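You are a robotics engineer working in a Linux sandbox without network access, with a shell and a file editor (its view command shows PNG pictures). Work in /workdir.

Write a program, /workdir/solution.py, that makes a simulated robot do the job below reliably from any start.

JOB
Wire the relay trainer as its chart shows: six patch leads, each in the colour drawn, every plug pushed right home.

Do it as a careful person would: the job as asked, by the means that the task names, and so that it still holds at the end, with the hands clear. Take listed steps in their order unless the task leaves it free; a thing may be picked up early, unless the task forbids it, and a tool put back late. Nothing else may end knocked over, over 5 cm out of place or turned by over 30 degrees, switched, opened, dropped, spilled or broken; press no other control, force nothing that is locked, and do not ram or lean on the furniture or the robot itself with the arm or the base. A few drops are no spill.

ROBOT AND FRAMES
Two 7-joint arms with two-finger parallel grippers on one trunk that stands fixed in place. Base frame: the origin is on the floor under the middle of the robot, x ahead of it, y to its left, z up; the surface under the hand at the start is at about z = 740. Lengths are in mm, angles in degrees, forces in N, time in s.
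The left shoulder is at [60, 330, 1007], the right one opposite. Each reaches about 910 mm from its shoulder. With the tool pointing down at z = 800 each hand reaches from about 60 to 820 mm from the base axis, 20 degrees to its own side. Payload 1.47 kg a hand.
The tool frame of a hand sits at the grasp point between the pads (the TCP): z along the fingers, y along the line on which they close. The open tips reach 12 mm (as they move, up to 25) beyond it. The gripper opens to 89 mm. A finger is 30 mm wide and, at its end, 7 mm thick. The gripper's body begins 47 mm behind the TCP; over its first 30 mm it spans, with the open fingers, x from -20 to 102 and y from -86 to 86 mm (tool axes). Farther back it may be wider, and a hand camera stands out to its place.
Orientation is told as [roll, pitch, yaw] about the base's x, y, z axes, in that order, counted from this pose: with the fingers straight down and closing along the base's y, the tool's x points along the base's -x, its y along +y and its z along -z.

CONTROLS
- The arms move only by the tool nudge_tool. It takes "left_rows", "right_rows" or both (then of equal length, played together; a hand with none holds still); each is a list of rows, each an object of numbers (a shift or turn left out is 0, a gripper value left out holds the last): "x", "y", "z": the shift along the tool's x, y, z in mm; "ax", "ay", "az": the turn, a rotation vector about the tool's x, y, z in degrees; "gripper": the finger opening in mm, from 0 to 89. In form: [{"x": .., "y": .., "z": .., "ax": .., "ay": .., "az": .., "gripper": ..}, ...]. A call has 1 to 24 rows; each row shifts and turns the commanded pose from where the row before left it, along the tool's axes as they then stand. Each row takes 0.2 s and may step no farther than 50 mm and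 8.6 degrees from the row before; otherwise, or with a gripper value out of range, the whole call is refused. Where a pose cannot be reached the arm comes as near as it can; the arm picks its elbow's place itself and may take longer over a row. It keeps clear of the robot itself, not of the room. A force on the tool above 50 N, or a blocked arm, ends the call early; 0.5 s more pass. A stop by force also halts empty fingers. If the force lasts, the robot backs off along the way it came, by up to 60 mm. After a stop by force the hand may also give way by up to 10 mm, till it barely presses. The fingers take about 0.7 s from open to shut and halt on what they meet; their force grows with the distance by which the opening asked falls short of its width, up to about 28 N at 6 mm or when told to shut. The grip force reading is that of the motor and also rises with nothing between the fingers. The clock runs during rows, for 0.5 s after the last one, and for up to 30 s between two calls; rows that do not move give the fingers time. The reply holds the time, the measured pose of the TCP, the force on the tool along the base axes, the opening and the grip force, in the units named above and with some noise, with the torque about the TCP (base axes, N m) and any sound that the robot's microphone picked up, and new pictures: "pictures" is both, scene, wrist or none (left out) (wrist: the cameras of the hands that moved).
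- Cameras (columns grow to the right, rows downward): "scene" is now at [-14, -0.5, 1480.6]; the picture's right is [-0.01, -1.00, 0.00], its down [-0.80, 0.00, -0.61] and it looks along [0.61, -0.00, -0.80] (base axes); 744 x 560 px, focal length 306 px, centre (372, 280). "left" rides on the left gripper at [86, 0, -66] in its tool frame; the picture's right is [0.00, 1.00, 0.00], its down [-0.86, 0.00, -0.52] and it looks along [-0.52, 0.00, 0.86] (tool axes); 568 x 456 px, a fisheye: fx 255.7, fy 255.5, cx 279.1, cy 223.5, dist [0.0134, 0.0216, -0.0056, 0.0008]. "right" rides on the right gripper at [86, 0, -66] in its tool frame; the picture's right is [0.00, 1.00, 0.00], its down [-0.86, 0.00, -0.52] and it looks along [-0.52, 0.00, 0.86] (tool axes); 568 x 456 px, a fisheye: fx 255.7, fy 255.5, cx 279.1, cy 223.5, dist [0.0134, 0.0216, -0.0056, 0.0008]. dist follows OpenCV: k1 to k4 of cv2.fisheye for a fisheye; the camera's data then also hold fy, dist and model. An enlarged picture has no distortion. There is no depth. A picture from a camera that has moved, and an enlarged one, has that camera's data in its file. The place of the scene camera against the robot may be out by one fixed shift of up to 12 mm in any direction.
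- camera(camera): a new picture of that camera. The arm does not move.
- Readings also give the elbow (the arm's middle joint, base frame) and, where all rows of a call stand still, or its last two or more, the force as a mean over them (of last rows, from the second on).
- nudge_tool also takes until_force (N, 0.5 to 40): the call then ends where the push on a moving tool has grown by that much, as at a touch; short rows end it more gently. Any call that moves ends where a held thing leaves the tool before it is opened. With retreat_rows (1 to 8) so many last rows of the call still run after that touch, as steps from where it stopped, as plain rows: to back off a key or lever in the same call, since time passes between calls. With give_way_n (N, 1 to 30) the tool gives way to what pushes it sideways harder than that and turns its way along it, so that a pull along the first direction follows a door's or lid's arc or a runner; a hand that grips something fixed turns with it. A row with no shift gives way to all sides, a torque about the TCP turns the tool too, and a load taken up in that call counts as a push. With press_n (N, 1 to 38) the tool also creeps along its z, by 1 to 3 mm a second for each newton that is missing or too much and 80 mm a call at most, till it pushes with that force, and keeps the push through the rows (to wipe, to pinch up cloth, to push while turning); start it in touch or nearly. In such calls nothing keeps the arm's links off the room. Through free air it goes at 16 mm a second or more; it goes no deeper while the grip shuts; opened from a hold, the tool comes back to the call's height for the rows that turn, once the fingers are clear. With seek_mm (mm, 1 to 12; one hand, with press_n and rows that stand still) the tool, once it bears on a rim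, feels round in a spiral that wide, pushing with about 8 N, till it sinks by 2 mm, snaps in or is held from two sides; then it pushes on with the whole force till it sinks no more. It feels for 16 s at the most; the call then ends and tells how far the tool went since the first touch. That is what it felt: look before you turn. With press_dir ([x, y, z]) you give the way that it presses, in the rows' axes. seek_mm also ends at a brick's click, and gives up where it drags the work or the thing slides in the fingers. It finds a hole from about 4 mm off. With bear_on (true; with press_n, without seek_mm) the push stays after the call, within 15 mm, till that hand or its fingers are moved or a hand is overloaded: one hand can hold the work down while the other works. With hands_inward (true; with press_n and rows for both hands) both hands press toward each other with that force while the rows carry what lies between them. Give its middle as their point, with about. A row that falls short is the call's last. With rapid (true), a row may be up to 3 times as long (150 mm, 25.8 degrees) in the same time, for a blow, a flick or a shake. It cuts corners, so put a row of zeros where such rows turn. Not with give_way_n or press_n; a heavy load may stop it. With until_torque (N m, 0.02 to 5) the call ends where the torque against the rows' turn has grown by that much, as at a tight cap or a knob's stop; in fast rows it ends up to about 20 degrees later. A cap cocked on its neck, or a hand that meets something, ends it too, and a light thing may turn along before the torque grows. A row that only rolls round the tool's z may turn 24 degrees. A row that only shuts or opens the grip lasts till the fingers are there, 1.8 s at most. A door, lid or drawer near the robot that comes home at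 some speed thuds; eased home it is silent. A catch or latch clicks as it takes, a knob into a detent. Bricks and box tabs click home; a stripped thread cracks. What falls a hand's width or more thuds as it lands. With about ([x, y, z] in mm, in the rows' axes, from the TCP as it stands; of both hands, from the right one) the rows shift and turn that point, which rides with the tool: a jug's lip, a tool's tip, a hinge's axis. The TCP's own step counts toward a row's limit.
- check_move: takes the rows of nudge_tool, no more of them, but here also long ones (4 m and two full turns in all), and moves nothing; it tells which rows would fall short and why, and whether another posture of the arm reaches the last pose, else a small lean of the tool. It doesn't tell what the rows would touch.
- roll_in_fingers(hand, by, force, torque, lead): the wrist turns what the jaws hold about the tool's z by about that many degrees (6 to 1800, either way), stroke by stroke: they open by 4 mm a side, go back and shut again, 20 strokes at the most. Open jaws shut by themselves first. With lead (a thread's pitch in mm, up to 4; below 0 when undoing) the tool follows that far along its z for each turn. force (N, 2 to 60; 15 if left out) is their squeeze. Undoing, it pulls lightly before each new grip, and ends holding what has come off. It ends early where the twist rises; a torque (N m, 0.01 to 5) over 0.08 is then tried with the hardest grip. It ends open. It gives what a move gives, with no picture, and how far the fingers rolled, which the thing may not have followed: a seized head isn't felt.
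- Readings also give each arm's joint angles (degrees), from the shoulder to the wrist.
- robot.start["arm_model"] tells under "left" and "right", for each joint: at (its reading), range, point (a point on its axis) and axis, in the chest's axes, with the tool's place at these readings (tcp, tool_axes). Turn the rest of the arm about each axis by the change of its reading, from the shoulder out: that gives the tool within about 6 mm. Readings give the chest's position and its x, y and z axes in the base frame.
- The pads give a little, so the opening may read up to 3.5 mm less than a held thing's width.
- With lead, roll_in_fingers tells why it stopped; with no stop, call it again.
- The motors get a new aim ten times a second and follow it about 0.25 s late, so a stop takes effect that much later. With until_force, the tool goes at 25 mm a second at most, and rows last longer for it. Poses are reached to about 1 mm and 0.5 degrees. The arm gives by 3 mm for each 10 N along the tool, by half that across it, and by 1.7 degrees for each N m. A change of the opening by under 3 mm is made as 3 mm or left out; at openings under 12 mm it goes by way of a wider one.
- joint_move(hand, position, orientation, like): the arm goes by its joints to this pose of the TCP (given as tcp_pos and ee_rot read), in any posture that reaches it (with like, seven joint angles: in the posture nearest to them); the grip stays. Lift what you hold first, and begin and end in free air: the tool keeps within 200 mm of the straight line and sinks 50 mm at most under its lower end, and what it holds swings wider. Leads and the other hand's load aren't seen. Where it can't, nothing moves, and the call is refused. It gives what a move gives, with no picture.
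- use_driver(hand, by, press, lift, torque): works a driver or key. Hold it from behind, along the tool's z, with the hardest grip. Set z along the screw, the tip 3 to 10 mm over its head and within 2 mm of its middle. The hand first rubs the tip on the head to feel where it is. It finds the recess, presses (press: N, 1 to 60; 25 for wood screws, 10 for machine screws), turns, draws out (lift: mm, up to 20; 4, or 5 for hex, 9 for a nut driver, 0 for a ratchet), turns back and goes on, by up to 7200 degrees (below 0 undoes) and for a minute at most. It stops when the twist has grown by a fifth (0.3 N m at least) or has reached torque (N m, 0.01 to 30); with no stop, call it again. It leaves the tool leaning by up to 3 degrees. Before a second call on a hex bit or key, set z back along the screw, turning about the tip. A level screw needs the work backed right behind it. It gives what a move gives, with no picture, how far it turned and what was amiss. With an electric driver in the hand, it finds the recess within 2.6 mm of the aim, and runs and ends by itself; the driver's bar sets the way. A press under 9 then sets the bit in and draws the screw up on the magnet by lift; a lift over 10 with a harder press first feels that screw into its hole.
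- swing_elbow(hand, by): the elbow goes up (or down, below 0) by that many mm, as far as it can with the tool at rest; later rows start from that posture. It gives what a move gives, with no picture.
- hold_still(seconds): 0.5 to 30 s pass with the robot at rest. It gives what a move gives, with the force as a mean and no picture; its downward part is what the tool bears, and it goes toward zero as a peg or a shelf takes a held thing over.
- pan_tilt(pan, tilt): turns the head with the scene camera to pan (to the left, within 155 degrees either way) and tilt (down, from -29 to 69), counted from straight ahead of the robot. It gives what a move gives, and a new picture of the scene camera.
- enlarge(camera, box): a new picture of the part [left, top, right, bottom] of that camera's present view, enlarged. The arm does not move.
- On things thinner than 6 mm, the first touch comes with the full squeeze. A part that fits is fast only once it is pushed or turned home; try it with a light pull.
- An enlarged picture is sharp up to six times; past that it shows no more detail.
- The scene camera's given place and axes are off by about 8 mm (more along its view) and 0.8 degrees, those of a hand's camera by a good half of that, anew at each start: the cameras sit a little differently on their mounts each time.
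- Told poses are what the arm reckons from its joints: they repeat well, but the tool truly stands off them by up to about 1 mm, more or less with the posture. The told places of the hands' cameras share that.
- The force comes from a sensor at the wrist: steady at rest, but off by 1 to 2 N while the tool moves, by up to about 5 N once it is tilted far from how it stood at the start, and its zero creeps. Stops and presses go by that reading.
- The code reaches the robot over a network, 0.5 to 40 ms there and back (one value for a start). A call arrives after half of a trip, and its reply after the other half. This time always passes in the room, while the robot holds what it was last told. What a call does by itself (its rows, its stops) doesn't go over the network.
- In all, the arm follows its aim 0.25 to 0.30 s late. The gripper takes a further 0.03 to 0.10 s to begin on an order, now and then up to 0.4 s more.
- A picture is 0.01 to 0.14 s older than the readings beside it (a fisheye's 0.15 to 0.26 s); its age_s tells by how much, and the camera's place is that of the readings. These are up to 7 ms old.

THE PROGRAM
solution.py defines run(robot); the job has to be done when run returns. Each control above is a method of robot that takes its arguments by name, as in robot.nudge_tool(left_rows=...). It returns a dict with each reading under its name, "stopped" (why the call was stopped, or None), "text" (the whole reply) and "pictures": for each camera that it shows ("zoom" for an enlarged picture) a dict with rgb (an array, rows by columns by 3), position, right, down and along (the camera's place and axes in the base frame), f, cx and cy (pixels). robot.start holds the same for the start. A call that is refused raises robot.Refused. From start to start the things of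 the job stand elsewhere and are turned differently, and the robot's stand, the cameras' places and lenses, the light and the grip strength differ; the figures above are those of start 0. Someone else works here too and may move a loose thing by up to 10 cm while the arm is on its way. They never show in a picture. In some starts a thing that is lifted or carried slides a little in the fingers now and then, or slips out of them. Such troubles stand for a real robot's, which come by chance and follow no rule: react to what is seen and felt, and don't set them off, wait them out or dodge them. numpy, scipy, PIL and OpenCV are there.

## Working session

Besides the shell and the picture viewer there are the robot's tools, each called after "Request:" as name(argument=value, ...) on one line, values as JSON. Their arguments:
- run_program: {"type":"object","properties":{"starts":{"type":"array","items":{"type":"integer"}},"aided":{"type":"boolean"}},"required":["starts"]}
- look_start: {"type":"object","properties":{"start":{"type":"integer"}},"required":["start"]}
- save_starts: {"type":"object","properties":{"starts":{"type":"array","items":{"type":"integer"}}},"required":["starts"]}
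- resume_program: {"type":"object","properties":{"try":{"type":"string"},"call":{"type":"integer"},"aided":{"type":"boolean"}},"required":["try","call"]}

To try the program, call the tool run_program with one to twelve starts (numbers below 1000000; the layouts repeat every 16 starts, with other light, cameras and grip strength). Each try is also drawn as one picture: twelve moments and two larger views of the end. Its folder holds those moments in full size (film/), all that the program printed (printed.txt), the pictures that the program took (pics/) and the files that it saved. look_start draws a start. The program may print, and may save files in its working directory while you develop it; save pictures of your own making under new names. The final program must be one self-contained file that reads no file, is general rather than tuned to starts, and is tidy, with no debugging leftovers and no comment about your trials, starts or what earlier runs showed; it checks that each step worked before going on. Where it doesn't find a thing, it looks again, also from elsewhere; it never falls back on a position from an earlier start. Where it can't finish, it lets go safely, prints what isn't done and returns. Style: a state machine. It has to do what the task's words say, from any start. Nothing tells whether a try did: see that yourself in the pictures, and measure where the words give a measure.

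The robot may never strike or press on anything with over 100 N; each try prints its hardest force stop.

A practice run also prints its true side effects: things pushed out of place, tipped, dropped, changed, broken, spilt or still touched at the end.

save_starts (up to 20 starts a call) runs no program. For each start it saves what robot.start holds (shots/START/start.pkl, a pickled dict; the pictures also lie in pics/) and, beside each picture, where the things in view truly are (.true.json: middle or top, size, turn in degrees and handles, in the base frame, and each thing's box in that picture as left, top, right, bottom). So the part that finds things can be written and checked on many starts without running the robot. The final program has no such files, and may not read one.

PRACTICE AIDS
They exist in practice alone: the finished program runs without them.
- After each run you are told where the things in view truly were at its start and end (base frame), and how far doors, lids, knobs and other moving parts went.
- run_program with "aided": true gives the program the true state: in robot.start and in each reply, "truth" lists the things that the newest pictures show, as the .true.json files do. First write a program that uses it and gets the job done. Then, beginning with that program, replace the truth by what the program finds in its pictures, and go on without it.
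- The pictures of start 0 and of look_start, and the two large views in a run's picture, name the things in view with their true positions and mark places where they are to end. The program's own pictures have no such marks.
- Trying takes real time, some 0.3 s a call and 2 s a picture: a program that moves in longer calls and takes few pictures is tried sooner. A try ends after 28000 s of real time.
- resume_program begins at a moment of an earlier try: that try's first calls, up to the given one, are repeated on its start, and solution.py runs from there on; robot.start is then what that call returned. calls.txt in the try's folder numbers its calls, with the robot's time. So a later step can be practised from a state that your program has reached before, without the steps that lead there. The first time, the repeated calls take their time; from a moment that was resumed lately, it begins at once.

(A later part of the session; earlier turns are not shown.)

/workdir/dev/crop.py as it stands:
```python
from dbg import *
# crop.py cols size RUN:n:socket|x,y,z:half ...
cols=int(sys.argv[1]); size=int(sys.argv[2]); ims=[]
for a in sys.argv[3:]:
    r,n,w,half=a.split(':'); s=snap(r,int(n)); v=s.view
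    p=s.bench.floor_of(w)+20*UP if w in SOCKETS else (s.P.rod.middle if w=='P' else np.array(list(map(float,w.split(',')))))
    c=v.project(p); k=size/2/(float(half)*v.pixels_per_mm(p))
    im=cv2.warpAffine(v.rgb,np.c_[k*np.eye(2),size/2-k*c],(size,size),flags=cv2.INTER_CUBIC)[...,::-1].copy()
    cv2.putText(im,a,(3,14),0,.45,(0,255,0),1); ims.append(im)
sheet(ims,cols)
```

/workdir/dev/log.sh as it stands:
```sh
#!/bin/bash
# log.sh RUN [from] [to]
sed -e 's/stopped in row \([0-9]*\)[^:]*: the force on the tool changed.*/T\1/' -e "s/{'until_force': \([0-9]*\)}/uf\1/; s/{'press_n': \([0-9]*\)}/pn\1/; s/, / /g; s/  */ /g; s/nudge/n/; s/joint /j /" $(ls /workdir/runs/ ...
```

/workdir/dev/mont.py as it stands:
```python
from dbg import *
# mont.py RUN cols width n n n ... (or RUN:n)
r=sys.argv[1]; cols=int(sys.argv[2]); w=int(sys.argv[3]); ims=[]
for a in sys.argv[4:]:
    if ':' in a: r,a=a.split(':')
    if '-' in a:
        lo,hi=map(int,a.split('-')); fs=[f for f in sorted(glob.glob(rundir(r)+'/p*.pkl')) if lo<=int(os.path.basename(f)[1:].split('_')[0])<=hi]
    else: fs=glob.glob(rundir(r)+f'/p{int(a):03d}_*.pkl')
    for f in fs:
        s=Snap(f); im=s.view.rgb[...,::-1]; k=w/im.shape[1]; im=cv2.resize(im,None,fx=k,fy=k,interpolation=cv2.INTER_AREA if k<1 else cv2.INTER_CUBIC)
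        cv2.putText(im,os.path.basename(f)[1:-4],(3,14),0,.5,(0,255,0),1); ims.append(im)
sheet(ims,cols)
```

```bash
cd /workdir/dev; ./log.sh 018_start1 180 215; echo ------; ./log.sh 018_start6 178 205; echo -----; ./log.sh 018_start9 195 270
```

```text
 #137 j r t247 [486.7 -171.7 874.1] F[0.9 -0.6 -1.2] w12.7 [14 -6 8 152 14 8 -19] 6 
 #138 j r t248 [516.5 -98.5 946.9] F[1.3 -1.3 -1.8] w12.7 [24 -3 14 149 43 -16 -32] 10 
 #139 j r t250 [547.1 -25.9 909.8] F[1.5 -1.1 -1.7] w12.7 [42 28 0 141 23 -59 -5] 0 
> aim 
 measure_held_plug mid[-5.1 0.9 25.1] az-180 el19 share 0.87
 held [-33. 0.8 34.6] [-0.946 -0.004 0.325] now mid[567.9 -19. 896.5] az-162 el-89 target [578. 31.1 786. ]
 truth [568.0 -18.0 898.0] 1 est-truth [-0.1 -1. -1.5]
> start_plug 
 #142 n r t254 [543.0 18.4 835.8] F[1.7 -1.0 -1.5] w12.7 d-7.0 
 #143 n r t256 [542.8 18.2 827.0] F[1.8 -1.1 -1.2] w12.7 d1.5 uf3 T8
 #144 n r t258 [557.9 24.0 830.4] F[1.6 -1.1 -1.8] w12.7 d-2.9 
 #145 n r t259 [557.1 24.0 825.9] F[1.7 -1.1 -1.6] w12.7 d1.4 uf3 T6
 #146 n r t261 [557.2 23.8 817.3] F[0.4 -1.6 5.9] w12.7 d10.1 pn9 
> seat_plug 
 #147 n r t263 [557.2 23.8 817.2] F[1.7 -0.6 -1.5] w23.7 
 #148 n r t264 [568.3 26.8 845.0] F[1.5 -0.9 -1.6] w23.7 
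 #149 n r t265 [569.3 27.9 849.6] F[1.0 -0.5 -3.0] w23.7 
 #150 n r t266 [570.1 27.6 850.7] F[1.6 -0.3 -1.7] w5.6 
 #151 n r t268 [567.6 27.4 844.6] F[-0.7 -1.5 -1.8] w6.0 pn12 stopped in row 6 (right hand): the force on the tool passed its limit at 50 N (the readi
 #152 n r t270 [566.7 27.3 841.7] F[-0.5 -2.4 16.3] w6.0 pn22 
 #153 n r t271 [565.4 26.5 836.9] F[0.0 -1.5 27.7] w6.0 pn30 ['heard: snap'] 
 #154 n r t273 [564.5 25.9 837.0] F[1.9 0.0 2.9] w6.0 pn2 
 #155 n r t275 [564.5 26.0 837.0] F[1.9 -0.7 -1.7] w24.1 
 #156 n r t277 [481.1 -5.7 905.3] F[1.8 -0.8 -1.7] w24.1 
 home +2 True bias [1. 0.1 0. ]
> choose 
> reach_plug ('yellow' 'X1' 'mid[ 717.3 -357.6 747. ] az114 el0')
 #157 j r t280 [540.9 -96.5 992.4] F[1.4 -1.1 -1.4] w24.1 [37 2 7 126 104 -24 -59] 1 
 #158 j r t283 [600.8 -187.2 878.9] F[1.3 -0.5 -1.2] w24.1 [-5 12 23 133 40 3 11] 0 
 #159 j r t284 [660.7 -277.7 866.3] F[1.1 -0.4 -1.1] w24.1 [-10 24 10 108 38 39 27] 0 
 #160 j r t286 [720.9 -368.0 852.7] F[0.4 0.6 -1.1] w24.1 [-12 52 4 59 16 76 67] 0 
 Style(lean=20 roll=0 skew=-15 flip=False) depth 6.5 over 0
 truth [717.0 -356.0 746.0] 90 est-truth [-0.3 0.2 1. ]
> pinch_plug ('yellow' 'X1' 'mid[ 716.7 -355.8 747. ] az114 el-0')
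 #162 n r t288 [721.0 -365.4 788.4] F[0.7 0.4 -0.8] w28.9 
 measure_lying_plug mid[ 717. -356. 746.9] az114 el-0 share 0.91
------
 #134 j r t238 [547.2 -68.6 874.2] F[0.9 -0.4 -0.7] w12.7 [25 10 3 137 4 0 18] 3 
 #135 j r t239 [588.6 -78.4 946.7] F[1.3 -1.5 -1.5] w12.7 [31 9 -3 139 12 -19 3] 2 
 #136 j r t241 [629.4 -88.8 909.2] F[2.0 -1.8 -2.4] w12.7 [27 31 0 133 10 -55 -3] 0 
> aim 
 measure_held_plug mid[-6.7 0.7 22.1] az-180 el19 share 0.91
 held [-34.7 0.5 31.5] [-0.947 -0.006 0.32] now mid[647.2 -83.7 895.4] az178 el-89 target [664.3 -33.3 785.4]
 truth [646.0 -83.0 899.0] 1 est-truth [ 1.2 -0.7 -3.6]
> start_plug 
 #139 n r t245 [631.9 -43.1 836.4] F[1.6 -1.8 -2.1] w12.7 d-7.7 
 #140 n r t247 [631.3 -43.7 825.6] F[2.3 -2.1 -1.5] w12.7 d2.7 uf3 T8
 #141 n r t248 [647.5 -38.3 830.3] F[1.7 -1.8 -2.3] w12.7 d-4.2 
 #142 n r t250 [646.9 -38.5 825.4] F[1.8 -1.8 -1.7] w12.7 d0.7 uf3 T5
 #143 n r t251 [644.7 -38.4 829.6] F[1.6 -1.8 -2.5] w12.7 d-3.5 
 #144 n r t253 [645.1 -38.4 820.1] F[2.4 -2.1 -1.5] w12.7 d5.9 uf3 T6
 #145 n r t255 [644.9 -38.4 811.8] F[3.9 -1.5 -3.0] w12.7 d14.2 pn9 stopped in row 7 (right hand): the force on the tool passed its limit at 50 N (the
> seat_plug 
 #146 n r t256 [644.8 -38.5 811.6] F[2.0 -1.8 -1.9] w23.9 
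 #147 n r t258 [652.5 -37.0 843.8] F[2.1 -2.2 -2.3] w23.9 
 #148 n r t258 [652.4 -36.1 846.1] F[1.8 -2.3 -2.2] w23.9 
 #149 n r t260 [652.5 -36.2 846.1] F[1.7 -2.2 -2.3] w5.5 
 #150 n r t262 [653.7 -35.3 843.3] F[1.2 -2.3 10.3] w5.5 pn12 ['heard: snap'] 
 #151 n r t263 [653.2 -35.4 843.3] F[2.9 -1.8 2.2] w5.5 pn2 
 #152 n r t265 [653.1 -35.5 842.9] F[1.8 -2.0 -2.0] w23.9 
 #153 n r t267 [571.4 -63.0 918.9] F[1.8 -2.2 -2.2] w23.9 
 home +2 True bias [-0.7 0.2 0. ]
> choose 
> reach_plug ('yellow' 'X1' 'mid[ 728.6 -406. 746.4] az92 el0')
 #154 j r t270 [610.9 -150.7 940.8] F[0.9 -1.4 -1.4] w23.9 [27 9 0 137 35 -19 1] 0 
-----
 #148 n r t256 [625.2 14.0 814.1] F[-1.7 -0.9 -1.3] w23.5 
 #149 n r t257 [630.6 16.5 845.2] F[-1.5 -0.9 -1.4] w23.5 
 #150 n r t258 [633.2 17.8 849.2] F[-1.7 -1.0 -1.4] w23.5 
 #151 n r t259 [633.4 17.7 849.5] F[-1.4 -0.9 -1.1] w5.4 
 #152 n r t261 [634.8 19.0 846.9] F[-2.2 -1.5 10.9] w5.4 pn12 
 #153 n r t262 [635.0 18.7 841.7] F[-2.5 -2.0 19.9] w5.4 pn22 ['heard: snap'] 
 #154 n r t264 [633.9 17.6 841.7] F[-0.5 0.0 2.3] w5.4 pn2 
 #155 n r t265 [632.6 16.9 838.3] F[-1.6 -0.9 -1.4] w24.1 
 #156 n r t268 [555.2 -18.6 917.8] F[-1.7 -0.8 -1.5] w24.1 
 home +2 True bias [-0.1 -0.4 0. ]
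> choose 
> reach_plug ('yellow' 'X1' 'mid[ 782.2 -321.7 746.1] az115 el0')
 #157 j r t270 [610.8 -93.2 913.4] F[-1.1 -0.6 -1.1] w24.1 [19 17 4 137 2 -29 16] 1 
 #158 j r t272 [666.4 -165.5 910.1] F[-1.0 0.0 -0.8] w24.1 [2 18 13 123 1 1 26] 0 
 #159 j r t273 [723.3 -240.6 881.3] F[0.0 -0.2 0.0] w24.1 [7 30 1 99 -7 29 51] 0 
 #160 j r t275 [778.6 -313.5 852.3] F[0.0 0.0 -0.3] w24.1 [13 53 -9 61 -18 60 80] 1 
 !! setback 0 a yellow plug is not to be found
 Style(lean=-24 roll=0 skew=0 flip=False) depth 6.5 over 0
 truth [784.0 -320.0 747.0] 90 est-truth [-1.8 -1.7 -0.9]
> find_plug ('yellow' 'X1' 'mid[ 782.2 -321.7 746.1] az115 el0')
 #162 j r t277 [744.4 -296.1 911.9] F[-0.2 -0.1 -0.1] w24.1 [3 39 0 73 0 59 3] 0 
 !! setback 1 a yellow plug is not to be found
 truth [784.0 -320.0 747.0] 90 est-truth [-1.8 -1.7 -0.9]
> search_plug 
 #164 j r t280 [380.2 -600.1 999.9] F[0.2 0.0 -0.2] w24.1 [-40 -11 0 123 0 67 -40] 0 
 #168 j r t282 [788.4 -293.9 894.6] F[-0.3 0.0 -0.2] w24.1 [4 39 -1 82 -2 35 4] 0 
 #170 j r t284 [598.4 -310.9 894.7] F[-0.2 -0.2 -0.2] w24.1 [4 6 -1 132 -3 18 5] 1 
> reach_plug ('yellow' 'X1' 'mid[ 777.7 -322.2 746.1] az115 el0')
 #172 j r t289 [777.4 -333.6 853.9] F[-0.2 -0.2 -0.3] w24.1 [-7 65 1 37 20 79 68] 0 
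 !! setback 2 a yellow plug is not to be found
 Style(lean=20 roll=-6 skew=-15 flip=False) depth 4.3 over 0
 truth [784.0 -320.0 747.0] 90 est-truth [-6.3 -2.2 -0.9]
> find_plug ('yellow' 'X1' 'mid[ 777.7 -322.2 746.1] az115 el0')
 #174 j r t291 [689.2 -386.6 892.5] F[-0.1 -0.4 -0.1] w24.1 [-7 21 2 113 5 20 -10] 0 
 !! setback 3 a yellow plug is not to be found
 truth [784.0 -320.0 747.0] 90 est-truth [-6.3 -2.2 -0.9]
> search_plug 
 #176 j r t294 [380.6 -600.0 999.9] F[0.2 0.2 -0.1] w24.1 [-39 -11 -1 123 0 68 -40] 1 
 #180 j r t298 [812.7 -362.2 903.9] F[0.0 -0.1 -0.2] w24.1 [-3 52 1 54 0 58 -2] 0 
 #182 j r t300 [623.8 -380.1 903.4] F[0.1 -0.1 -0.4] w24.1 [-7 13 1 117 2 35 -7] 1 
> reach_plug ('yellow' 'X1' 'mid[ 778.7 -320.3 746.1] az112 el-0')
 #184 j r t304 [781.8 -330.9 852.8] F[-0.3 0.3 0.1] w24.1 [-5 65 -3 38 23 78 86] 2 
 !! setback 4 a yellow plug does not lie still
 Style(lean=20 roll=0 skew=-30 flip=False) depth 6.5 over 0
 truth [784.0 -320.0 747.0] 90 est-truth [-2.7 0.9 -0.9]
> reach_plug ('yellow' 'X1' 'mid[ 781.3 -319.1 746.1] az-73 el0')
 #186 j r t310 [777.0 -309.4 852.5] F[0.0 0.0 -0.2] w24.1 [6 47 -1 73 -19 49 -120] 0 
 !! setback 5 a yellow plug is not to be found
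 Style(lean=20 roll=0 skew=30 flip=False) depth 6.5 over 0
 truth [784.0 -320.0 747.0] 90 est-truth [-2.7 0.9 -0.9]
> find_plug ('yellow' 'X1' 'mid[ 781.3 -319.1 746.1] az-73 el0')
 #188 j r t314 [655.3 -312.1 884.6] F[-0.4 -0.3 -0.6] w24.1 [9 16 -6 131 7 -6 -4] 0 
 !! setback 6 a yellow plug is not to be found
 truth [784.0 -320.0 747.0] 90 est-truth [-2.7 0.9 -0.9]
> search_plug 
 #190 j r t317 [380.2 -599.8 999.6] F[0.2 0.2 0.0] w24.1 [-39 -11 -1 123 0 68 -40] 1 
> find_plug ('yellow' 'X1' 'mid[ 779.8 -324.3 746.1] az119 el0')
 #194 j r t319 [726.3 -424.2 903.9] F[0.0 0.4 -0.1] w24.1 [-9 33 1 86 2 47 -10] 0 
 !! setback 7 a yellow plug is not to be found
 truth [784.0 -320.0 747.0] 90 est-truth [-4.2 -4.3 -0.9]
> search_plug 
 #196 j r t321 [379.8 -599.9 1000.1] F[0.0 0.1 0.0] w24.1 [-39 -11 -1 123 0 68 -40] 1 
 #200 j r t323 [788.6 -334.5 892.4] F[-0.2 -0.3 0.1] w24.1 [-1 39 0 84 0 32 0] 0 
 #202 j r t325 [598.9 -352.5 892.4] F[-0.4 0.0 -0.7] w24.1 [-4 6 2 133 3 15 -5] 1 
> reach_plug ('yellow' 'X1' 'mid[ 777.7 -322.4 746.1] az113 el0')
 #204 j r t330 [777.4 -333.6 854.4] F[-0.2 0.1 -0.3] w24.1 [-7 63 0 41 22 77 69] 0 
 !! setback 8 a yellow plug is not to be found
Stuck: a yellow plug is not to be found.
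> put_off 
> choose 
> reach_plug ('yellow' 'X1' 'mid[ 827.8 -300.2 746.1] az113 el-0')
 #206 j r t333 [819.2 -297.1 855.0] F[-0.1 -0.3 -0.2] w24.1 [11 52 -9 65 -12 43 64] 0 
 Style(lean=-24 roll=-8 skew=20 flip=False) depth 3.4 over 0
 truth [828.0 -301.0 746.0] 90 est-truth [-0.5 -0.2 0.1]
> pinch_plug ('yellow' 'X1' 'mid[ 827.5 -301.2 746.1] az114 el0')
 #208 n r t336 [818.6 -297.7 790.7] F[-0.3 -0.1 -0.4] w30.9 
```

```bash
cd /workdir/runs; ls 018_start1 | head -8; ls 018_start1 | grep -v pkl; grep -n "passed its limit" 018_start*/log.txt | cut -c1-330; grep -n "^ *15[01]\b" 018_start1/calls.txt | cut -c1-600; cat 018_start1/printed.txt | head
```

```text
calls.txt
film
film.png
log.txt
p003_find_trainer.pkl
p005_calibrate.pkl
p007_calibrate.pkl
p009_calibrate.pkl
calls.txt
film
film.png
log.txt
pics
printed.txt
solution.py
018_start1/log.txt:198:   #151 nudge r t268 [567.6, 27.4, 844.6] F[-0.7, -1.5, -1.8] w6.0  {'press_n': 12}    stopped in row 6 (right hand): the force on the tool passed its limit at 50 N (the readings are from after the stop); the commande
018_start6/log.txt:192:   #145 nudge r t255 [644.9, -38.4, 811.8] F[3.9, -1.5, -3.0] w12.7 d14.2 {'press_n': 9}    stopped in row 7 (right hand): the force on the tool passed its limit at 50 N (the readings are from after the stop); the commande
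150:150 266.0 s nudge_tool
151:151 267.8 s nudge_tool
home 12 setbacks 6 []
```

```bash
cd /workdir/dev; cat dbg.py; python3 crop.py 5 300 018_start9:161:P:70 018_start9:163:P:70 018_start9:169:P:70 018_start9:171:P:70 018_start9:173:P:70 018_start9:175:P:70 018_start9:181:P:70 018_start9:185:P:70 018_start9:187:P:70 018_start9:189:P:70
```

```text
import pickle,glob,time,sys,os
from lib import *
np.set_printoptions(precision=2,suppress=True,linewidth=180)
class Snap:
    def __init__(s,f):
        d=pickle.load(open(f,'rb')); s.__dict__.update(d); s.f=f
        cam=d['args'].get('camera','scene'); pic=list(d['reply']['pictures'].values())[0]
        s.tool=Frame(*d['poses'][cam]) if cam!='scene' else None
        s.view=View(pic,np.eye(3),d['scene_error']) if cam=='scene' else View(pic,s.tool.axes,d['errors'][cam])
        s.bench=b=Bench(); b.panel=d['panel'] and Frame(*d['panel']); b.chart=d['chart'] and Frame(*d['chart'])
        b.plugs=[Plug(c,Rod(t,a),socket=k) for c,t,a,k in d['plugs']]
        for i,p in enumerate(b.plugs): p.mate=b.plugs[i^1]
        s.P=None if d['plug'] is None else b.plugs[d['plug']]
        s.H=d['held'] and Rod(*d['held'])
        T=d['reply'].get('truth') or []; s.T=T['things'] if isinstance(T,dict) else T
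    def true(s,rod,colour=None):
        T=[t for t in s.T if t['name']==(colour or s.P.colour)+' plug']
        if not T: return None
        t=min(T,key=lambda t:distance(t['centre'],rod.at(29.5))); return rod.at(29.5)-t['centre'],t.get('tilt')
def rundir(r): return sorted(glob.glob(f'/workdir/runs/{r}*'))[0]
def snap(r,n): return Snap(glob.glob(rundir(r)+f'/p{n:03d}_*.pkl')[0])
def snaps(r,state='',call=None):
    for f in sorted(glob.glob(rundir(r)+f'/p*_{state}*.pkl')):
        s=Snap(f)
        if call is None or s.call==call: yield s
def say(rod): return f'mid{rod.at(29.5)} az{azimuth_of(rod.axis):.1f} el{elevation_of(rod.axis):.1f}'
def overlay(view,rod,held=False,size=420,half=45,text=''):
    c=view.project(rod.middle); k=size/2/(half*view.pixels_per_mm(rod.middle))
    im=cv2.warpAffine(view.rgb,np.c_[k*np.eye(2),size/2-k*c],(size,size),flags=cv2.INTER_CUBIC)[...,::-1].copy()
    for p in (view.project(plug_edges(rod,view.frame.origin,held)[0])-c)*k+size/2: cv2.circle(im,(int(p[0]*8),int(p[1]*8)),8,(0,255,0),-1,cv2.LINE_AA,3)
    cv2.putText(im,text,(3,14),0,.45,(255,255,255),1)
    return im
def sheet(ims,cols=4):
    h=max(i.shape[0] for i in ims);w=max(i.shape[1] for i in ims)
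    ims=[np.pad(i,((0,h-i.shape[0]),(0,w-i.shape[1]),(0,0))) for i in ims]
    while len(ims)%cols: ims.append(np.zeros_like(ims[0]))
    cv2.imwrite('/workdir/v/m.png',np.vstack([np.hstack(ims[i:i+cols]) for i in range(0,len(ims),cols)]))
```

View /workdir/v/m.png

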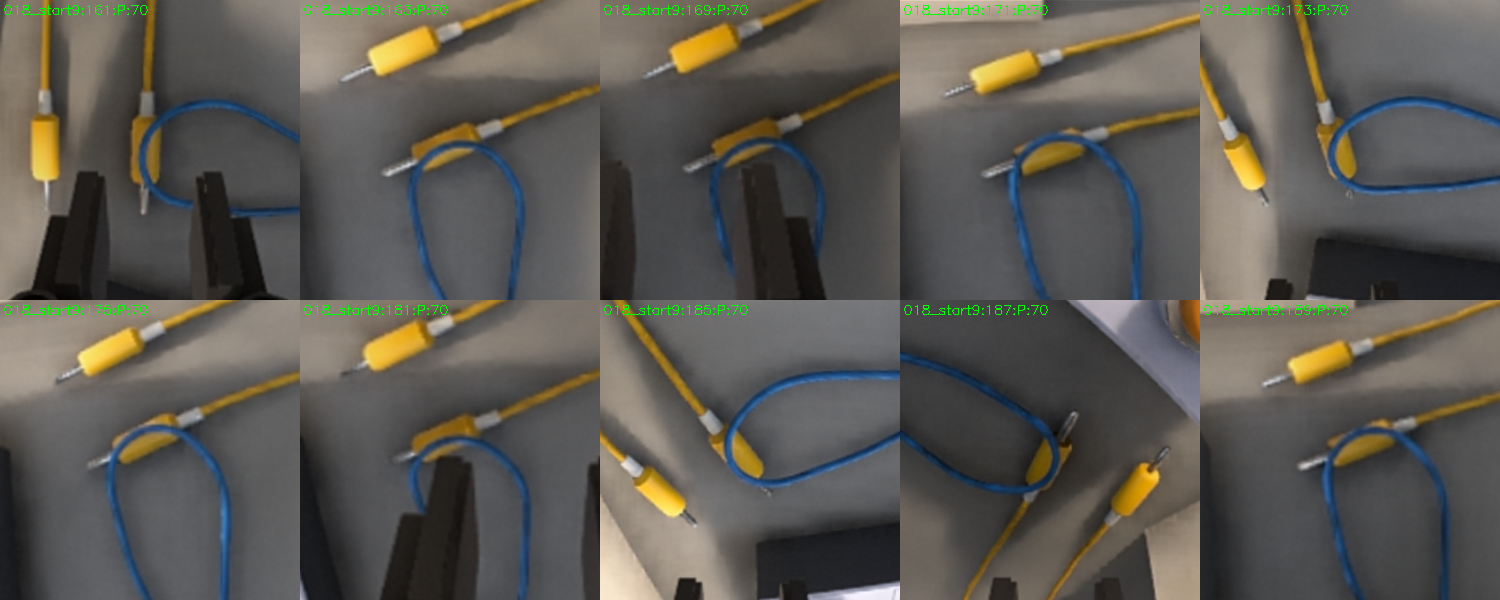

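```bash
cd /workdir/dev; ./log.sh 018_start9 24 195 | grep -vE '^ #.* j ' | cut -c1-140 | head -130; ls ../runs/018_start9/*.pkl | xargs -n1 basename | tr '\n' ' ' | cut -c1-1200
```

```text
 Style(lean=20 roll=0 skew=0 flip=False) depth 6.5 over 0
 truth [559.0 182.0 746.0] 90 est-truth [-0.7 -0.9 0.1]
> pinch_plug ('red' '+1' 'mid[558.3 181.1 746.1] az-75 el-0')
 #32 n l t48 [555.1 192.1 787.8] F[0.0 0.1 -0.1] w22.1 
 measure_lying_plug mid[558.9 180.9 746.1] az-74 el0 share 0.98
 #34 n l t51 [556.1 190.4 785.7] F[-0.5 -0.2 0.6] w22.1 
 #35 n l t53 [555.6 191.9 768.8] F[-0.2 0.1 0.9] w22.1 uf3 T7
 #36 n l t54 [555.6 191.9 768.7] F[0.0 0.2 0.4] w12.9 
 #37 n l t56 [554.9 191.1 838.2] F[-0.1 0.2 0.3] w12.9 
 truth [559.0 182.0 746.0] 90 est-truth [-0.1 -1.1 0.1]
> hoist 
 #38 n l t61 [528.9 180.2 1109.9] F[-0.1 0.0 -0.2] w12.9 
 #39 n l t63 [500.6 209.8 1185.0] F[0.1 0.0 0.2] w12.9 
 hang True [ 500.6 209.8 1185. ] +1 [ 19. -13. -2. 99. -5. 80. 18.]
 #40 n l t68 [395.0 160.2 1184.6] F[0.1 -0.2 0.2] w12.9 
 hang True [ 395. 160.2 1184.6] +1 [ 22. -27. 6. 111. -4. 83. 28.]
 #41 n l t73 [412.9 210.6 1184.0] F[0.2 -0.2 -0.3] w12.9 
 hang True [ 412.9 210.6 1184. ] +1 [ 14. -23. 10. 106. -10. 90. 63.]
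 #42 n l t75 [448.8 174.9 1074.6] F[-0.1 0.1 0.4] w12.9 
 landing mid[472.3 221.5 746.1] az135 el0
> carry 
 #45 joint_move REFUSED it found no way there; nothing moved [579.6 96.1 860.5] [ 44.5 41. 1.3 127. 54.9 -63.4 -11. ]
 #46 n l t82 [579.1 96.0 860.4] F[-0.1 0.1 0.0] w12.9 
> aim 
 measure_held_plug mid[-4.6 -0.3 25.8] az-180 el20 share 0.79
 held [-32.3 -0.4 36. ] [-0.939 -0.002 0.345] now mid[601.7 98.5 847.3] az53 el-89 target [634.2 66.4 785.1]
 truth [602.0 99.0 850.0] 0 est-truth [-0.3 -0.5 -2.7]
> start_plug 
 #49 n l t86 [597.6 62.5 835.9] F[0.2 0.1 0.2] w12.9 d-8.2 
 #50 n l t88 [597.8 62.6 826.2] F[0.4 0.2 0.6] w12.9 d1.7 uf3 T8
 #51 n l t89 [611.7 64.6 830.1] F[0.2 0.0 -0.1] w12.9 d-3.4 
 #52 n l t91 [612.3 64.4 825.3] F[0.1 0.1 0.0] w12.9 d1.4 uf3 T5
 #53 n l t93 [613.2 64.1 816.7] F[-0.1 -0.1 5.3] w12.9 d10.0 pn9 
> seat_plug 
 #54 n l t94 [613.2 64.1 816.6] F[0.2 0.2 0.1] w23.5 
 #55 n l t95 [624.2 65.9 845.1] F[0.3 0.0 0.2] w23.5 
 #56 n l t96 [626.6 64.7 850.3] F[0.0 0.1 0.1] w23.5 
 #57 n l t98 [626.6 64.8 850.3] F[0.0 0.0 0.3] w5.4 
 #58 n l t99 [627.4 64.0 847.7] F[-1.0 0.8 11.6] w5.4 pn12 
 #59 n l t101 [628.5 64.1 844.5] F[-1.2 1.4 20.2] w5.4 pn22 
 #60 n l t103 [627.5 64.8 835.8] F[-1.9 1.8 27.7] w6.1 pn30 ['heard: snap'] 
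 #61 n l t105 [627.1 65.0 835.8] F[1.6 -0.9 3.1] w6.1 pn2 
 #62 n l t106 [627.1 66.0 833.7] F[0.1 0.1 0.1] w24.1 
 #63 n l t108 [540.8 57.2 911.4] F[0.2 0.1 0.3] w24.1 
 home +1 True bias [ 0.9 -0.2 0. ]
> choose 
> find_plug ('red' 'S3' 'mid[472.3 221.5 746.1] az135 el0')
 truth [494.0 225.0 747.0] 90 est-truth [-0.9 0.5 -0.9]
> reach_plug ('red' 'S3' 'mid[493.1 225.5 746.1] az137 el0')
 Style(lean=20 roll=0 skew=0 flip=False) depth 6.5 over 0
 truth [494.0 225.0 747.0] 90 est-truth [-1.7 0.4 -0.9]
> pinch_plug ('red' 'S3' 'mid[492.3 225.4 746.1] az137 el-0')
 #68 n l t116 [501.5 218.6 786.7] F[-0.1 0.2 0.4] w20.7 
 measure_lying_plug mid[492.5 226.7 746.1] az137 el0 share 0.95
 #70 n l t118 [499.8 218.8 785.8] F[-0.1 0.3 0.3] w20.7 
 #71 n l t120 [501.7 219.8 768.6] F[-0.5 0.2 0.7] w20.7 uf3 T7
 #72 n l t122 [500.8 218.7 768.5] F[-0.2 0.3 0.5] w12.9 
 #73 n l t123 [501.0 219.2 838.3] F[-0.2 0.2 0.4] w12.9 
 truth [494.0 225.0 747.0] 90 est-truth [-1.5 1.7 -0.9]
> carry 
> aim 
 measure_held_plug mid[-2.3 -0.6 24.3] az-180 el19 share 0.90
 held [-30.2 -0.7 33.8] [-0.946 -0.003 0.323] now mid[611. -0.9 849.8] az-173 el-89 target [644.9 -39.6 785.1]
 truth [611.0 -1.0 853.0] 1 est-truth [ 0. 0.1 -3.2]
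> start_plug 
 #80 n l t133 [608.0 -44.1 833.1] F[0.2 0.3 0.3] w12.9 d-8.0 
 #81 n l t135 [608.2 -44.0 822.7] F[0.1 0.3 1.0] w12.9 d1.7 uf3 T8
 #82 n l t136 [622.6 -42.0 826.8] F[-0.1 -0.1 0.5] w12.9 d-3.6 
 #83 n l t139 [623.4 -41.1 817.6] F[0.3 0.8 1.2] w12.9 d5.8 uf3 T6
 #84 n l t140 [623.3 -41.2 811.2] F[-1.6 1.9 7.4] w12.9 d12.2 pn9 
> seat_plug 
 #85 n l t142 [623.3 -41.2 811.2] F[0.1 0.3 0.4] w23.5 
 #86 n l t144 [634.9 -39.2 842.4] F[0.1 0.2 0.4] w23.5 
 #87 n l t144 [634.6 -39.2 846.6] F[-0.1 -0.4 0.0] w23.5 
 #88 n l t145 [634.7 -39.1 846.6] F[0.1 0.2 0.0] w6.1 
 #89 n l t147 [636.0 -40.2 843.6] F[-0.9 0.4 10.1] w6.1 pn12 
 #90 n l t149 [635.9 -40.3 840.3] F[-1.4 1.7 21.7] w6.1 pn22 ['heard: snap'] 
 #91 n l t151 [635.2 -39.6 840.4] F[1.9 -0.4 2.9] w6.1 pn2 
 #92 n l t152 [634.1 -39.5 838.6] F[0.0 0.3 0.2] w24.1 
 #93 n l t155 [549.4 -47.3 918.3] F[-0.2 0.1 0.5] w24.1 
 home S3 True bias [1. 0.5 0. ]
> choose 
> reach_plug ('red' '+2' 'mid[ 676.4 -335.2 746.1] az90 el0')
 Style(lean=20 roll=0 skew=0 flip=False) depth 6.5 over 0
 truth [678.0 -335.0 746.0] 90 est-truth [ 0.2 -0.3 0.1]
> pinch_plug ('red' '+2' 'mid[ 678.2 -335.3 746.1] az90 el-0')
 #99 n r t166 [677.7 -345.2 787.3] F[-0.3 0.3 -0.2] w21.8 
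 measure_lying_plug mid[ 678.6 -334.4 745.9] az89 el-0 share 0.98
 #101 n r t169 [678.7 -345.7 785.2] F[-0.3 -0.1 -0.4] w21.8 
 #102 n r t171 [678.2 -345.9 769.3] F[-0.6 -0.3 0.5] w21.8 uf3 T7
 #103 n r t173 [678.1 -346.0 769.3] F[-0.4 -0.4 -0.1] w12.9 
 #104 n r t174 [678.4 -345.6 839.0] F[-0.3 -0.1 -0.5] w12.9 
 truth [678.0 -335.0 746.0] 90 est-truth [ 0.6 0.6 -0.1]
> hoist 
 #105 n r t179 [634.4 -345.5 1185.1] F[-0.1 -0.1 -0.4] w12.9 
 hang True [ 634.4 -345.5 1185.1] 11 [-1. 13. 3. 69. -9. 85. 32.]
 #106 n r t184 [444.7 -376.6 1184.0] F[-0.2 -0.2 -0.6] w12.9 
 hang True [ 444.7 -376.6 1184. ] 11 [ -4. -26. -5. 110. 3. 81. -18.]
 #107 n r t189 [353.3 -49.8 1183.4] F[-0.2 -0.3 -0.4] w12.9 
 hang True [ 353.3 -49.8 1183.4] 11 [ 16. -25. 19. 108. 12. 81. -16.]
 #108 n r t191 [398.4 -71.2 1073.4] F[-0.5 -0.2 -0.3] w12.9 
 landing mid[411.4 -23.8 746.1] az155 el0
> carry 
> aim 
 measure_held_plug mid[-5.4 -0.2 26.4] az-180 el19 share 0.85
 held [-33.3 -0.4 35.9] [-0.947 -0.008 0.322] now mid[ 616.5 -105.3 846.7] az175 el-89 target [ 655.7 -138.9 785.1]
 truth [616.0 -105.0 849.0] 1 est-truth [ 0.5 -0.3 -2.3]
> start_plug 
 #113 n r t199 [618.6 -148.6 836.2] F[-1.6 -0.9 -1.4] w12.9 d-7.5 
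 #114 n r t201 [618.8 -149.3 826.7] F[-1.6 -0.9 -1.3] w12.9 d1.4 uf3 T8
 #115 n r t202 [633.1 -145.1 830.3] F[-1.9 -0.9 -1.6] w12.9 d-3.1 
 #116 n r t204 [633.8 -145.0 822.0] F[-1.1 -0.9 -1.0] w12.9 d5.2 uf3 T6
 #117 n r t206 [633.7 -145.1 815.0] F[-3.4 -1.9 8.5] w12.9 d12.2 pn9 
> seat_plug 
 #118 n r t208 [633.6 -145.1 815.0] F[-1.9 -0.8 -1.3] w23.5 
 #119 n r t209 [647.1 -141.6 841.1] F[-1.6 -0.8 -1.2] w23.5 
 #120 n r t210 [646.8 -141.1 847.1] F[-1.7 -0.8 -1.4] w24.1 
 #121 n r t211 [646.8 -141.1 847.1] F[-1.8 -0.7 -1.2] w5.4 
 #122 n r t213 [649.4 -140.8 846.1] F[-2.4 -1.4 12.1] w5.4 pn12 
 #123 n r t215 [649.8 -141.2 844.4] F[-3.1 -1.7 21.2] w6.1 pn22 
 #124 n r t216 [647.8 -141.3 836.4] F[-3.9 -1.3 27.8] w6.1 pn30 ['heard: snap'] 
 #125 n r t218 [647.6 -141.4 836.5] F[-1.1 -1.0 2.6] w6.1 pn2 
 #126 n r t220 [647.5 -141.4 836.5] F[-1.7 -0.9 -1.4] w24.1 
 #127 n r t222 [562.8 -163.5 910.0] F[-1.8 -0.9 -1.4] w24.1 
 home 11 True bias [ 0.6 -0.1 0. ]
> choose 
> find_plug ('red' '+2' 'mid[411.4 -23.8 746.1] az155 el0')
 truth [444.0 -15.0 749.0] 74 est-truth [ 0.5 1.5 -2.9]
> reach_plug ('red' '+2' 'mid[444.5 -13.5 746.1] az-179 el0')
 Style(lean=20 roll=0 skew=0 flip=False) depth 6.5 over 0
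p003_find_trainer.pkl p005_calibrate.pkl p007_calibrate.pkl p009_calibrate.pkl p011_calibrate.pkl p015_calibrate.pkl p017_calibrate.pkl p019_calibrate.pkl p021_calibrate.pkl p024_read_chart.pkl p025_read_chart.pkl p026_read_chart.pkl p027_find_leads.pkl p028_find_leads.pkl p029_find_leads.pkl p031_reach_plug.pkl p033_pinch_plug.pkl p047_aim.pkl p048_aim.pkl p065_find_plug.pkl p067_reach_plug.pkl p069_pinch_plug.pkl p078_aim.pkl p079_aim.pkl p098_reach_plug.pkl p100_pinch_plug.pkl p111_aim.pkl p112_aim.pkl p129_find_plug.pkl p131_reach_plug.pkl p133_pinch_plug.pkl p141_aim.pkl p142_aim.pkl p161_reach_plug.pkl p163_find_plug.pkl p165_search_plug.pkl p166_search_plug.pkl p167_search_plug.pkl p169_search_plug.pkl p171_search_plug.pkl p173_reach_plug.pkl p175_find_plug.pkl p177_search_plug.pkl p178_search_plug.pkl p179_search_plug.pkl p181_search_plug.pkl p183_search_plug.pkl p185_reach_plug.pkl p187_reach_plug.pkl p189_find_plug.pkl p191_search_plug.pkl p192_search_plug.pkl p193_search_plug.pkl p195_find_plug.pkl p197_search_plug.pkl p198_search_plug.pkl p199_search_plug.pkl p201_search_plug.pkl p203_search_plug.pkl p205_reach_plug.pkl p207_reach_plug.pkl p209_pinch_plug.pkl p220_find_
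```

```bash
cd /workdir/dev; python3 mont.py 018_start9 3 520 29 98 100 165 167 171
```

```text
(no output)
```

View /workdir/v/m.png

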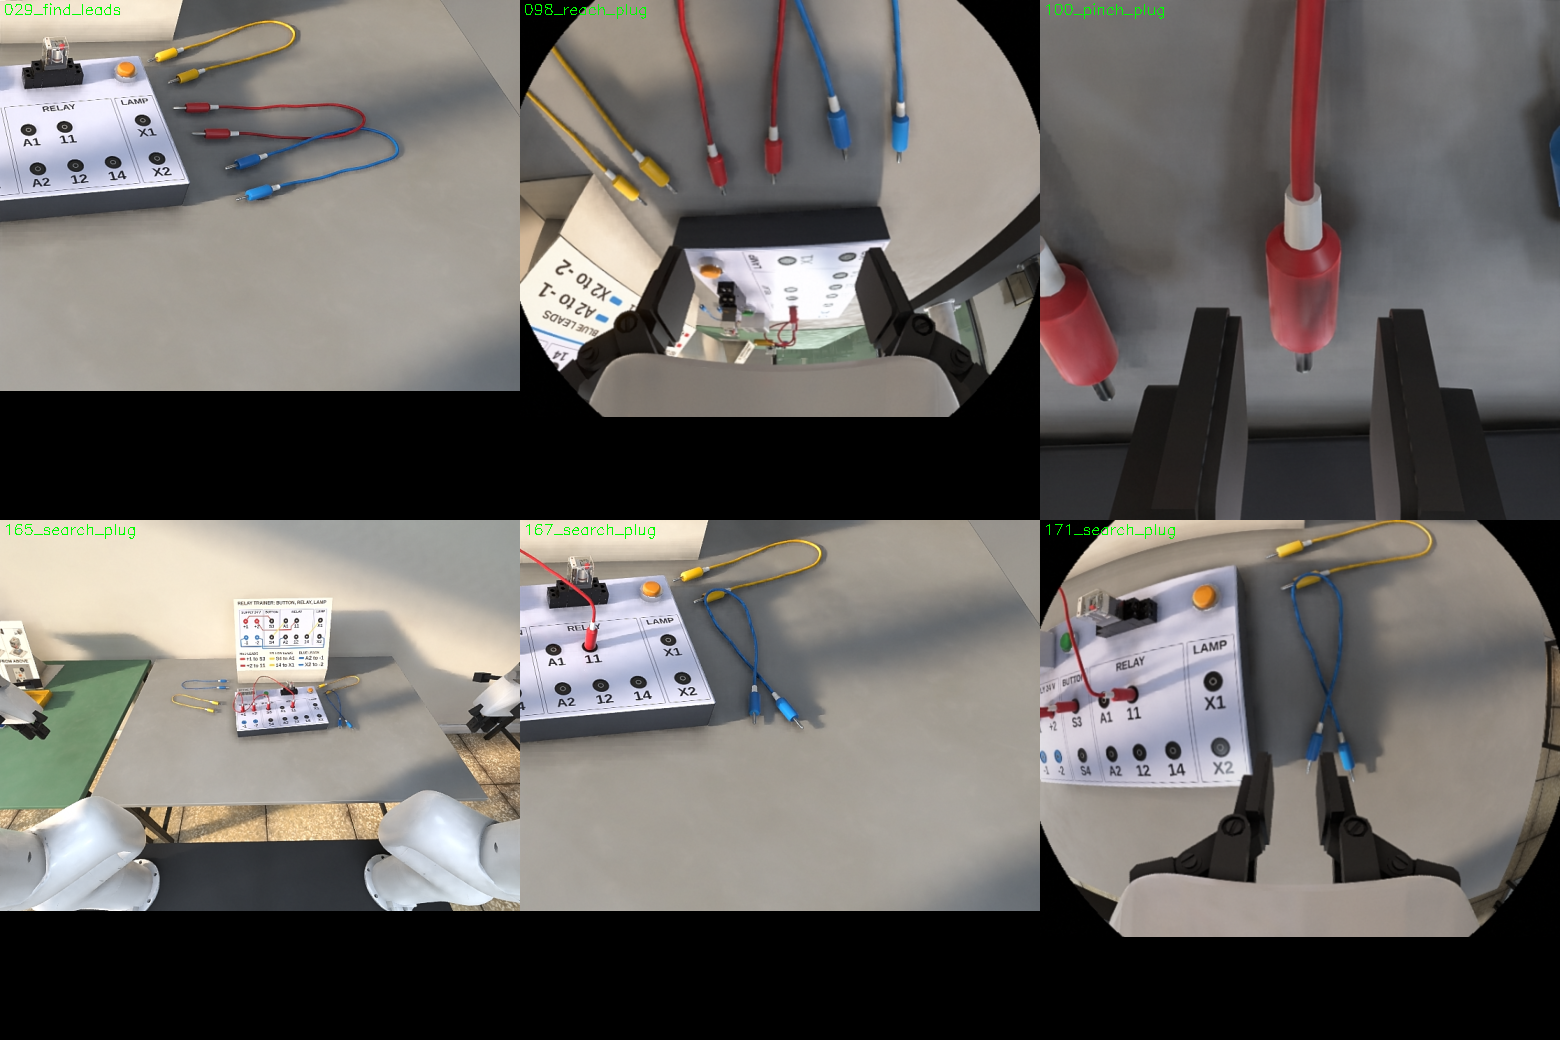

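```bash
cd /workdir/dev; ./log.sh 018_start0 545 625 | grep -vE '^ #.* j ' | cut -c1-140; echo; ./log.sh 018_start11 640 960 | grep -vE '^ #.* j ' | grep -E '^>|!!|held|truth|landing|Style|measure' | cut -c1-150
```

```text
 #400 n l t701 [557.2 12.5 839.1] F[0.3 1.8 0.5] w23.8 
 #401 n l t702 [557.5 12.4 848.6] F[0.3 1.5 0.3] w23.8 
 #402 n l t703 [557.5 12.5 848.4] F[0.5 1.4 0.5] w5.5 
 #403 n l t705 [557.5 12.1 848.2] F[-0.6 1.8 11.5] w5.5 pn12 
 #404 n l t706 [556.9 12.4 846.5] F[0.2 1.7 19.6] w5.9 pn22 
 #405 n l t708 [555.5 12.8 836.6] F[-0.4 1.4 22.5] w5.9 pn30 ['heard: snap'] 
 #406 n l t710 [555.2 12.7 836.8] F[0.6 1.0 3.4] w5.9 pn2 
 #407 n l t711 [555.3 12.8 835.8] F[0.5 1.8 1.0] w24.2 
 #408 n l t714 [468.6 11.4 912.3] F[0.6 1.5 0.7] w24.2 
 home A2 True bias [1.1 0.2 0. ]
> choose 
> find_plug ('blue' '-1' 'mid[398.4 198.1 747. ] az131 el0')
 truth [426.0 213.0 749.0] 78 est-truth [ 0.5 1. -2. ]
> reach_plug ('blue' '-1' 'mid[426.5 214. 747. ] az131 el0')
 !! setback 0 a blue plug is not to be found
 Style(lean=20 roll=0 skew=0 flip=False) depth 6.5 over 0
 truth [426.0 213.0 749.0] 78 est-truth [ 0.5 1. -2. ]
> find_plug ('blue' '-1' 'mid[426.5 214. 747. ] az131 el0')
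 truth [426.0 213.0 749.0] 78 est-truth [ 0. 1.5 -2. ]
> reach_plug ('blue' '-1' 'mid[426. 214.5 747. ] az131 el-0')
 !! setback 1 a blue plug is not to be found
 Style(lean=20 roll=0 skew=0 flip=False) depth 6.5 over 0
 truth [426.0 213.0 749.0] 78 est-truth [ 0. 1.5 -2. ]
> find_plug ('blue' '-1' 'mid[426. 214.5 747. ] az131 el-0')
 truth [426.0 213.0 749.0] 78 est-truth [-0.6 1.2 -2. ]
> reach_plug ('blue' '-1' 'mid[425.4 214.2 747. ] az128 el-0')
 !! setback 2 a blue plug is not to be found
 Style(lean=20 roll=0 skew=0 flip=False) depth 6.5 over 0
 truth [426.0 213.0 749.0] 78 est-truth [-0.6 1.2 -2. ]
> find_plug ('blue' '-1' 'mid[425.4 214.2 747. ] az128 el-0')
 truth [426.0 213.0 749.0] 78 est-truth [-0.4 0. -2. ]
> reach_plug ('blue' '-1' 'mid[425.6 213. 747. ] az126 el0')
 !! setback 3 a blue plug is not to be found
 Style(lean=20 roll=0 skew=0 flip=False) depth 6.5 over 0
 truth [426.0 213.0 749.0] 78 est-truth [-0.4 0. -2. ]
> find_plug ('blue' '-1' 'mid[425.6 213. 747. ] az126 el0')
 truth [426.0 213.0 749.0] 78 est-truth [ 1.8 -0.2 -2. ]
> reach_plug ('blue' '-1' 'mid[427.8 212.8 747. ] az132 el0')
 !! setback 4 a blue plug is not to be found
 Style(lean=20 roll=0 skew=0 flip=False) depth 6.5 over 0
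 truth [426.0 213.0 749.0] 78 est-truth [ 1.8 -0.2 -2. ]
> find_plug ('blue' '-1' 'mid[427.8 212.8 747. ] az132 el0')
 truth [426.0 213.0 749.0] 78 est-truth [-1. 1.8 -2. ]
> reach_plug ('blue' '-1' 'mid[425. 214.8 747. ] az133 el-0')
 !! setback 5 a blue plug is not to be found
 Style(lean=20 roll=0 skew=0 flip=False) depth 6.5 over 0
 truth [426.0 213.0 749.0] 78 est-truth [-1. 1.8 -2. ]
> find_plug ('blue' '-1' 'mid[425. 214.8 747. ] az133 el-0')
 truth [426.0 213.0 749.0] 78 est-truth [-0.8 1.4 -2. ]
> reach_plug ('blue' '-1' 'mid[425.2 214.4 747. ] az125 el-0')
 Style(lean=20 roll=0 skew=0 flip=False) depth 6.5 over 0
 truth [426.0 213.0 749.0] 78 est-truth [-2.4 1.2 -2. ]
> pinch_plug ('blue' '-1' 'mid[423.6 214.2 747. ] az133 el-0')
 #438 n l t753 [430.7 206.2 788.6] F[-1.0 0.0 -1.0] w20.7 
 measure_lying_plug mid[424.8 213.6 749.2] az129 el-12 share 0.97
 #440 n l t756 [426.5 211.7 789.0] F[-0.7 0.0 -1.1] w20.7 
 #441 n l t758 [429.4 208.1 770.1] F[-0.6 0.5 -0.8] w20.7 uf3 
 #442 n l t759 [429.3 208.1 770.0] F[-0.7 0.4 -0.8] w12.9 
 #443 n l t761 [429.5 208.0 839.9] F[-0.8 0.4 -1.2] w12.9 
 truth [426.0 213.0 749.0] 78 est-truth [-1.2 0.6 0.2]
> carry 
> aim 
 measure_held_plug mid[-4.8 -0.3 20.7] az-179 el13 share 0.81

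> aim 
 measure_held_plug mid[-5.5 -0.3 25.8] az180 el19 share 0.84
 held [-33.4 -0.2 35.5] [-0.945 0.002 0.327] now mid[ 559.8 -259.1 847.6] az-162 el-89 target [ 593.3 -299.9 786. ]
 truth [753.0 101.0 746.0] 90 est-truth [-193.2 -360.1 101.6]
> start_plug 
> seat_plug 
> choose 
> reach_plug ('blue' '-1' 'mid[573.2 -53.2 792. ] az153 el-0')
 Style(lean=20 roll=0 skew=0 flip=False) depth 6.5 over 0
 truth [753.0 101.0 746.0] 90 est-truth [-179.8 -154.2 46. ]
> pinch_cord ('blue' '-1' 'mid[573.2 -53.2 792. ] az153 el-0')
 !! setback 0 a blue plug cannot be got at
 Style(lean=20 roll=0 skew=0 flip=False) depth 6.5 over 0
> find_plug ('blue' '-1' 'mid[573.2 -53.2 792. ] az153 el-0')
 !! setback 1 a blue plug is not to be found
 truth [753.0 101.0 746.0] 90 est-truth [-179.8 -154.2 46. ]
> search_plug 
> reach_plug ('blue' '-1' 'mid[748. 97.8 747. ] az-99 el-0')
 Style(lean=20 roll=0 skew=15 flip=False) depth 6.5 over 0
 truth [753.0 101.0 746.0] 90 est-truth [-5.5 -3.1 1. ]
> pinch_plug ('blue' '-1' 'mid[747.5 97.9 747. ] az-99 el-0')
 measure_lying_plug mid[748. 97.7 746.9] az-98 el-0 share 0.97
 truth [753.0 101.0 746.0] 90 est-truth [-5. -3.3 0.9]
> hoist 
 landing mid[ 368. -118.9 747. ] az-148 el0
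> carry 
> aim 
 measure_held_plug mid[11.9 1.9 19.9] az-180 el16 share 0.56
 held [-16.5 1.7 28. ] [-0.962 -0.006 0.274] now mid[522.8 -29.9 866.5] az154 el-86 target [564.4 1.7 786. ]
 truth [527.0 -22.0 851.0] 0 est-truth [-4.2 -7.9 15.5]
> start_plug 
 !! setback 2 the bore of socket -1 cannot be found
> carry 
> lay_aside ('blue' '-1' 'mid[748. 97.7 746.9] az-98 el-0')
 !! setback 3 a blue plug cannot be taken well
> find_plug ('blue' '-1' 'mid[558.8 184.1 747. ] az90 el0')
 truth [555.0 199.0 747.0] 90 est-truth [-5.4 2.4 0. ]
> reach_plug ('blue' '-1' 'mid[549.6 201.4 747. ] az46 el-0')
 Style(lean=20 roll=0 skew=0 flip=False) depth 6.5 over 0
 truth [555.0 199.0 747.0] 90 est-truth [ 0.1 -1.7 0. ]
> pinch_plug ('blue' '-1' 'mid[555.1 197.3 747. ] az46 el-0')
 measure_lying_plug mid[554.6 195.5 747. ] az46 el0 share 1.02
 truth [555.0 199.0 747.0] 90 est-truth [-0.4 -3.5 0. ]
> hoist 
 landing mid[ 380.7 -106.6 747. ] az-148 el0
> carry 
> aim 
 measure_held_plug mid[15.6 1.4 19.5] az180 el14 share 0.48
 !! setback 4 the plug cannot be made out between the fingers
 held [-30.4 -0. 34.7] [-0.94 -0.0 0.342] now mid[517.4 -26. 850.9] az-87 el-90 target [564.4 1.7 786. ]
 truth [521.0 -20.0 850.0] 0 est-truth [-3.6 -6. 0.9]
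> lay_aside ('blue' '-1' 'mid[554.6 195.5 747. ] az46 el0')
 !! setback 5 a blue plug cannot be taken well
> find_plug ('blue' '-1' 'mid[375.2 88.9 747. ] az150 el0')
 truth [402.0 68.0 749.0] 75 est-truth [-3.5 3.3 -2. ]
> reach_plug ('blue' '-1' 'mid[398.5 71.3 747. ] az135 el-0')
 Style(lean=20 roll=0 skew=0 flip=False) depth 6.5 over 0
 truth [402.0 68.0 749.0] 75 est-truth [-3.4 4.7 -2. ]
> pinch_plug ('blue' '-1' 'mid[398.6 72.7 747. ] az141 el-0')
 measure_lying_plug mid[401.7 69.5 751. ] az140 el-15 share 0.92
 truth [402.0 68.0 749.0] 75 est-truth [-0.3 1.5 2. ]
> hoist 
 landing mid[ 380.7 -106.6 747. ] az-148 el0
> carry 
> aim 
 measure_held_plug mid[ 3.5 1.2 19.9] az180 el20 share 0.51
 held [-24.2 1.4 30. ] [-0.94 0.005 0.342] now mid[512.4 -19.8 858. ] az-111 el-90 target [559.8 4. 786. ]
 truth [518.0 -13.0 850.0] 1 est-truth [-5.6 -6.8 8. ]
> start_plug 
 !! setback 6 the bore of socket -1 cannot be found
> carry 
> lay_aside ('blue' '-1' 'mid[401.7 69.5 751. ] az140 el-15')
 !! setback 7 a blue plug cannot be taken well
> find_plug ('blue' '-1' 'mid[553.6 186.3 747. ] az90 el0')
 truth [553.0 164.0 749.0] 75 est-truth [-1.7 -3.7 -2. ]
> reach_plug ('blue' '-1' 'mid[551.3 160.3 747. ] az89 el-0')
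 Style(lean=20 roll=0 skew=0 flip=False) depth 6.5 over 0
 truth [553.0 164.0 749.0] 75 est-truth [ 1.4 3.7 -2. ]
> pinch_plug ('blue' '-1' 'mid[554.4 167.7 747. ] az81 el-0')
 measure_lying_plug mid[554.2 162.3 749.4] az83 el-14 share 0.91
 truth [553.0 164.0 749.0] 75 est-truth [ 1.2 -1.7 0.4]
> hoist 
 landing mid[ 380.7 -106.6 747. ] az-148 el0
> carry 
> aim 
 measure_held_plug mid[-6.5 -3.4 21.9] az-179 el19 share 0.94
 held [-34.5 -3.8 31.3] [-0.948 -0.016 0.318] now mid[514.2 -15.5 848.2] az115 el-88 target [559.8 4. 786. ]
 truth [517.0 -13.0 850.0] 1 est-truth [-2.8 -2.5 -1.8]
> start_plug 
 !! setback 8 the bore of socket -1 cannot be found
> put_off 
> choose 
> find_plug ('blue' '-1' 'mid[ 380.7 -106.6 747. ] az-148 el0')
 truth [422.0 -98.0 748.0] 81 est-truth [-2.2 -2.3 -1. ]
> reach_plug ('blue' '-1' 'mid[ 419.8 -100.3 747. ] az-172 el0')
 Style(lean=20 roll=0 skew=-30 flip=False) depth 6.5 over 0
 truth [422.0 -98.0 748.0] 81 est-truth [-1.9 0.5 -1. ]
> pinch_plug ('blue' '-1' 'mid[420.1 -97.5 747. ] az-166 el-0')
 measure_lying_plug mid[419.2 -97.3 745.7] az-169 el-9 share 0.94
 truth [422.0 -98.0 748.0] 81 est-truth [-2.8 0.7 -2.3]
> hoist 
 landing mid[397.2 29.1 747. ] az132 el0
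> carry 
> aim 
 measure_held_plug mid[-3.8 -0.4 23.6] az-180 el19 share 0.89
 !! setback 0 the plug or the trainer does not keep its place
 held [-31.8 -0.4 33.1] [-0.947 -0.002 0.321] now mid[ 534.4 -115. 850.3] az156 el-89 target [559.8 4. 786. ]
 truth [533.0 -115.0 855.0] 1 est-truth [ 1.4 0. -4.7]
> carry 
> aim 
 measure_held_plug mid[-3.1 -0.1 23.2] az-180 el19 share 0.90
 held [-31. -0.4 32.7] [-0.947 -0.008 0.322] now mid[ 549.8 -118.6 850.3] az113 el-90 target [ 583.3 -158.7 786. ]
 truth [549.0 -119.0 855.0] 1 est-truth [ 0.8 0.4 -4.7]
> start_plug 
> seat_plug 
> choose 
> inspect 
> finish 
```

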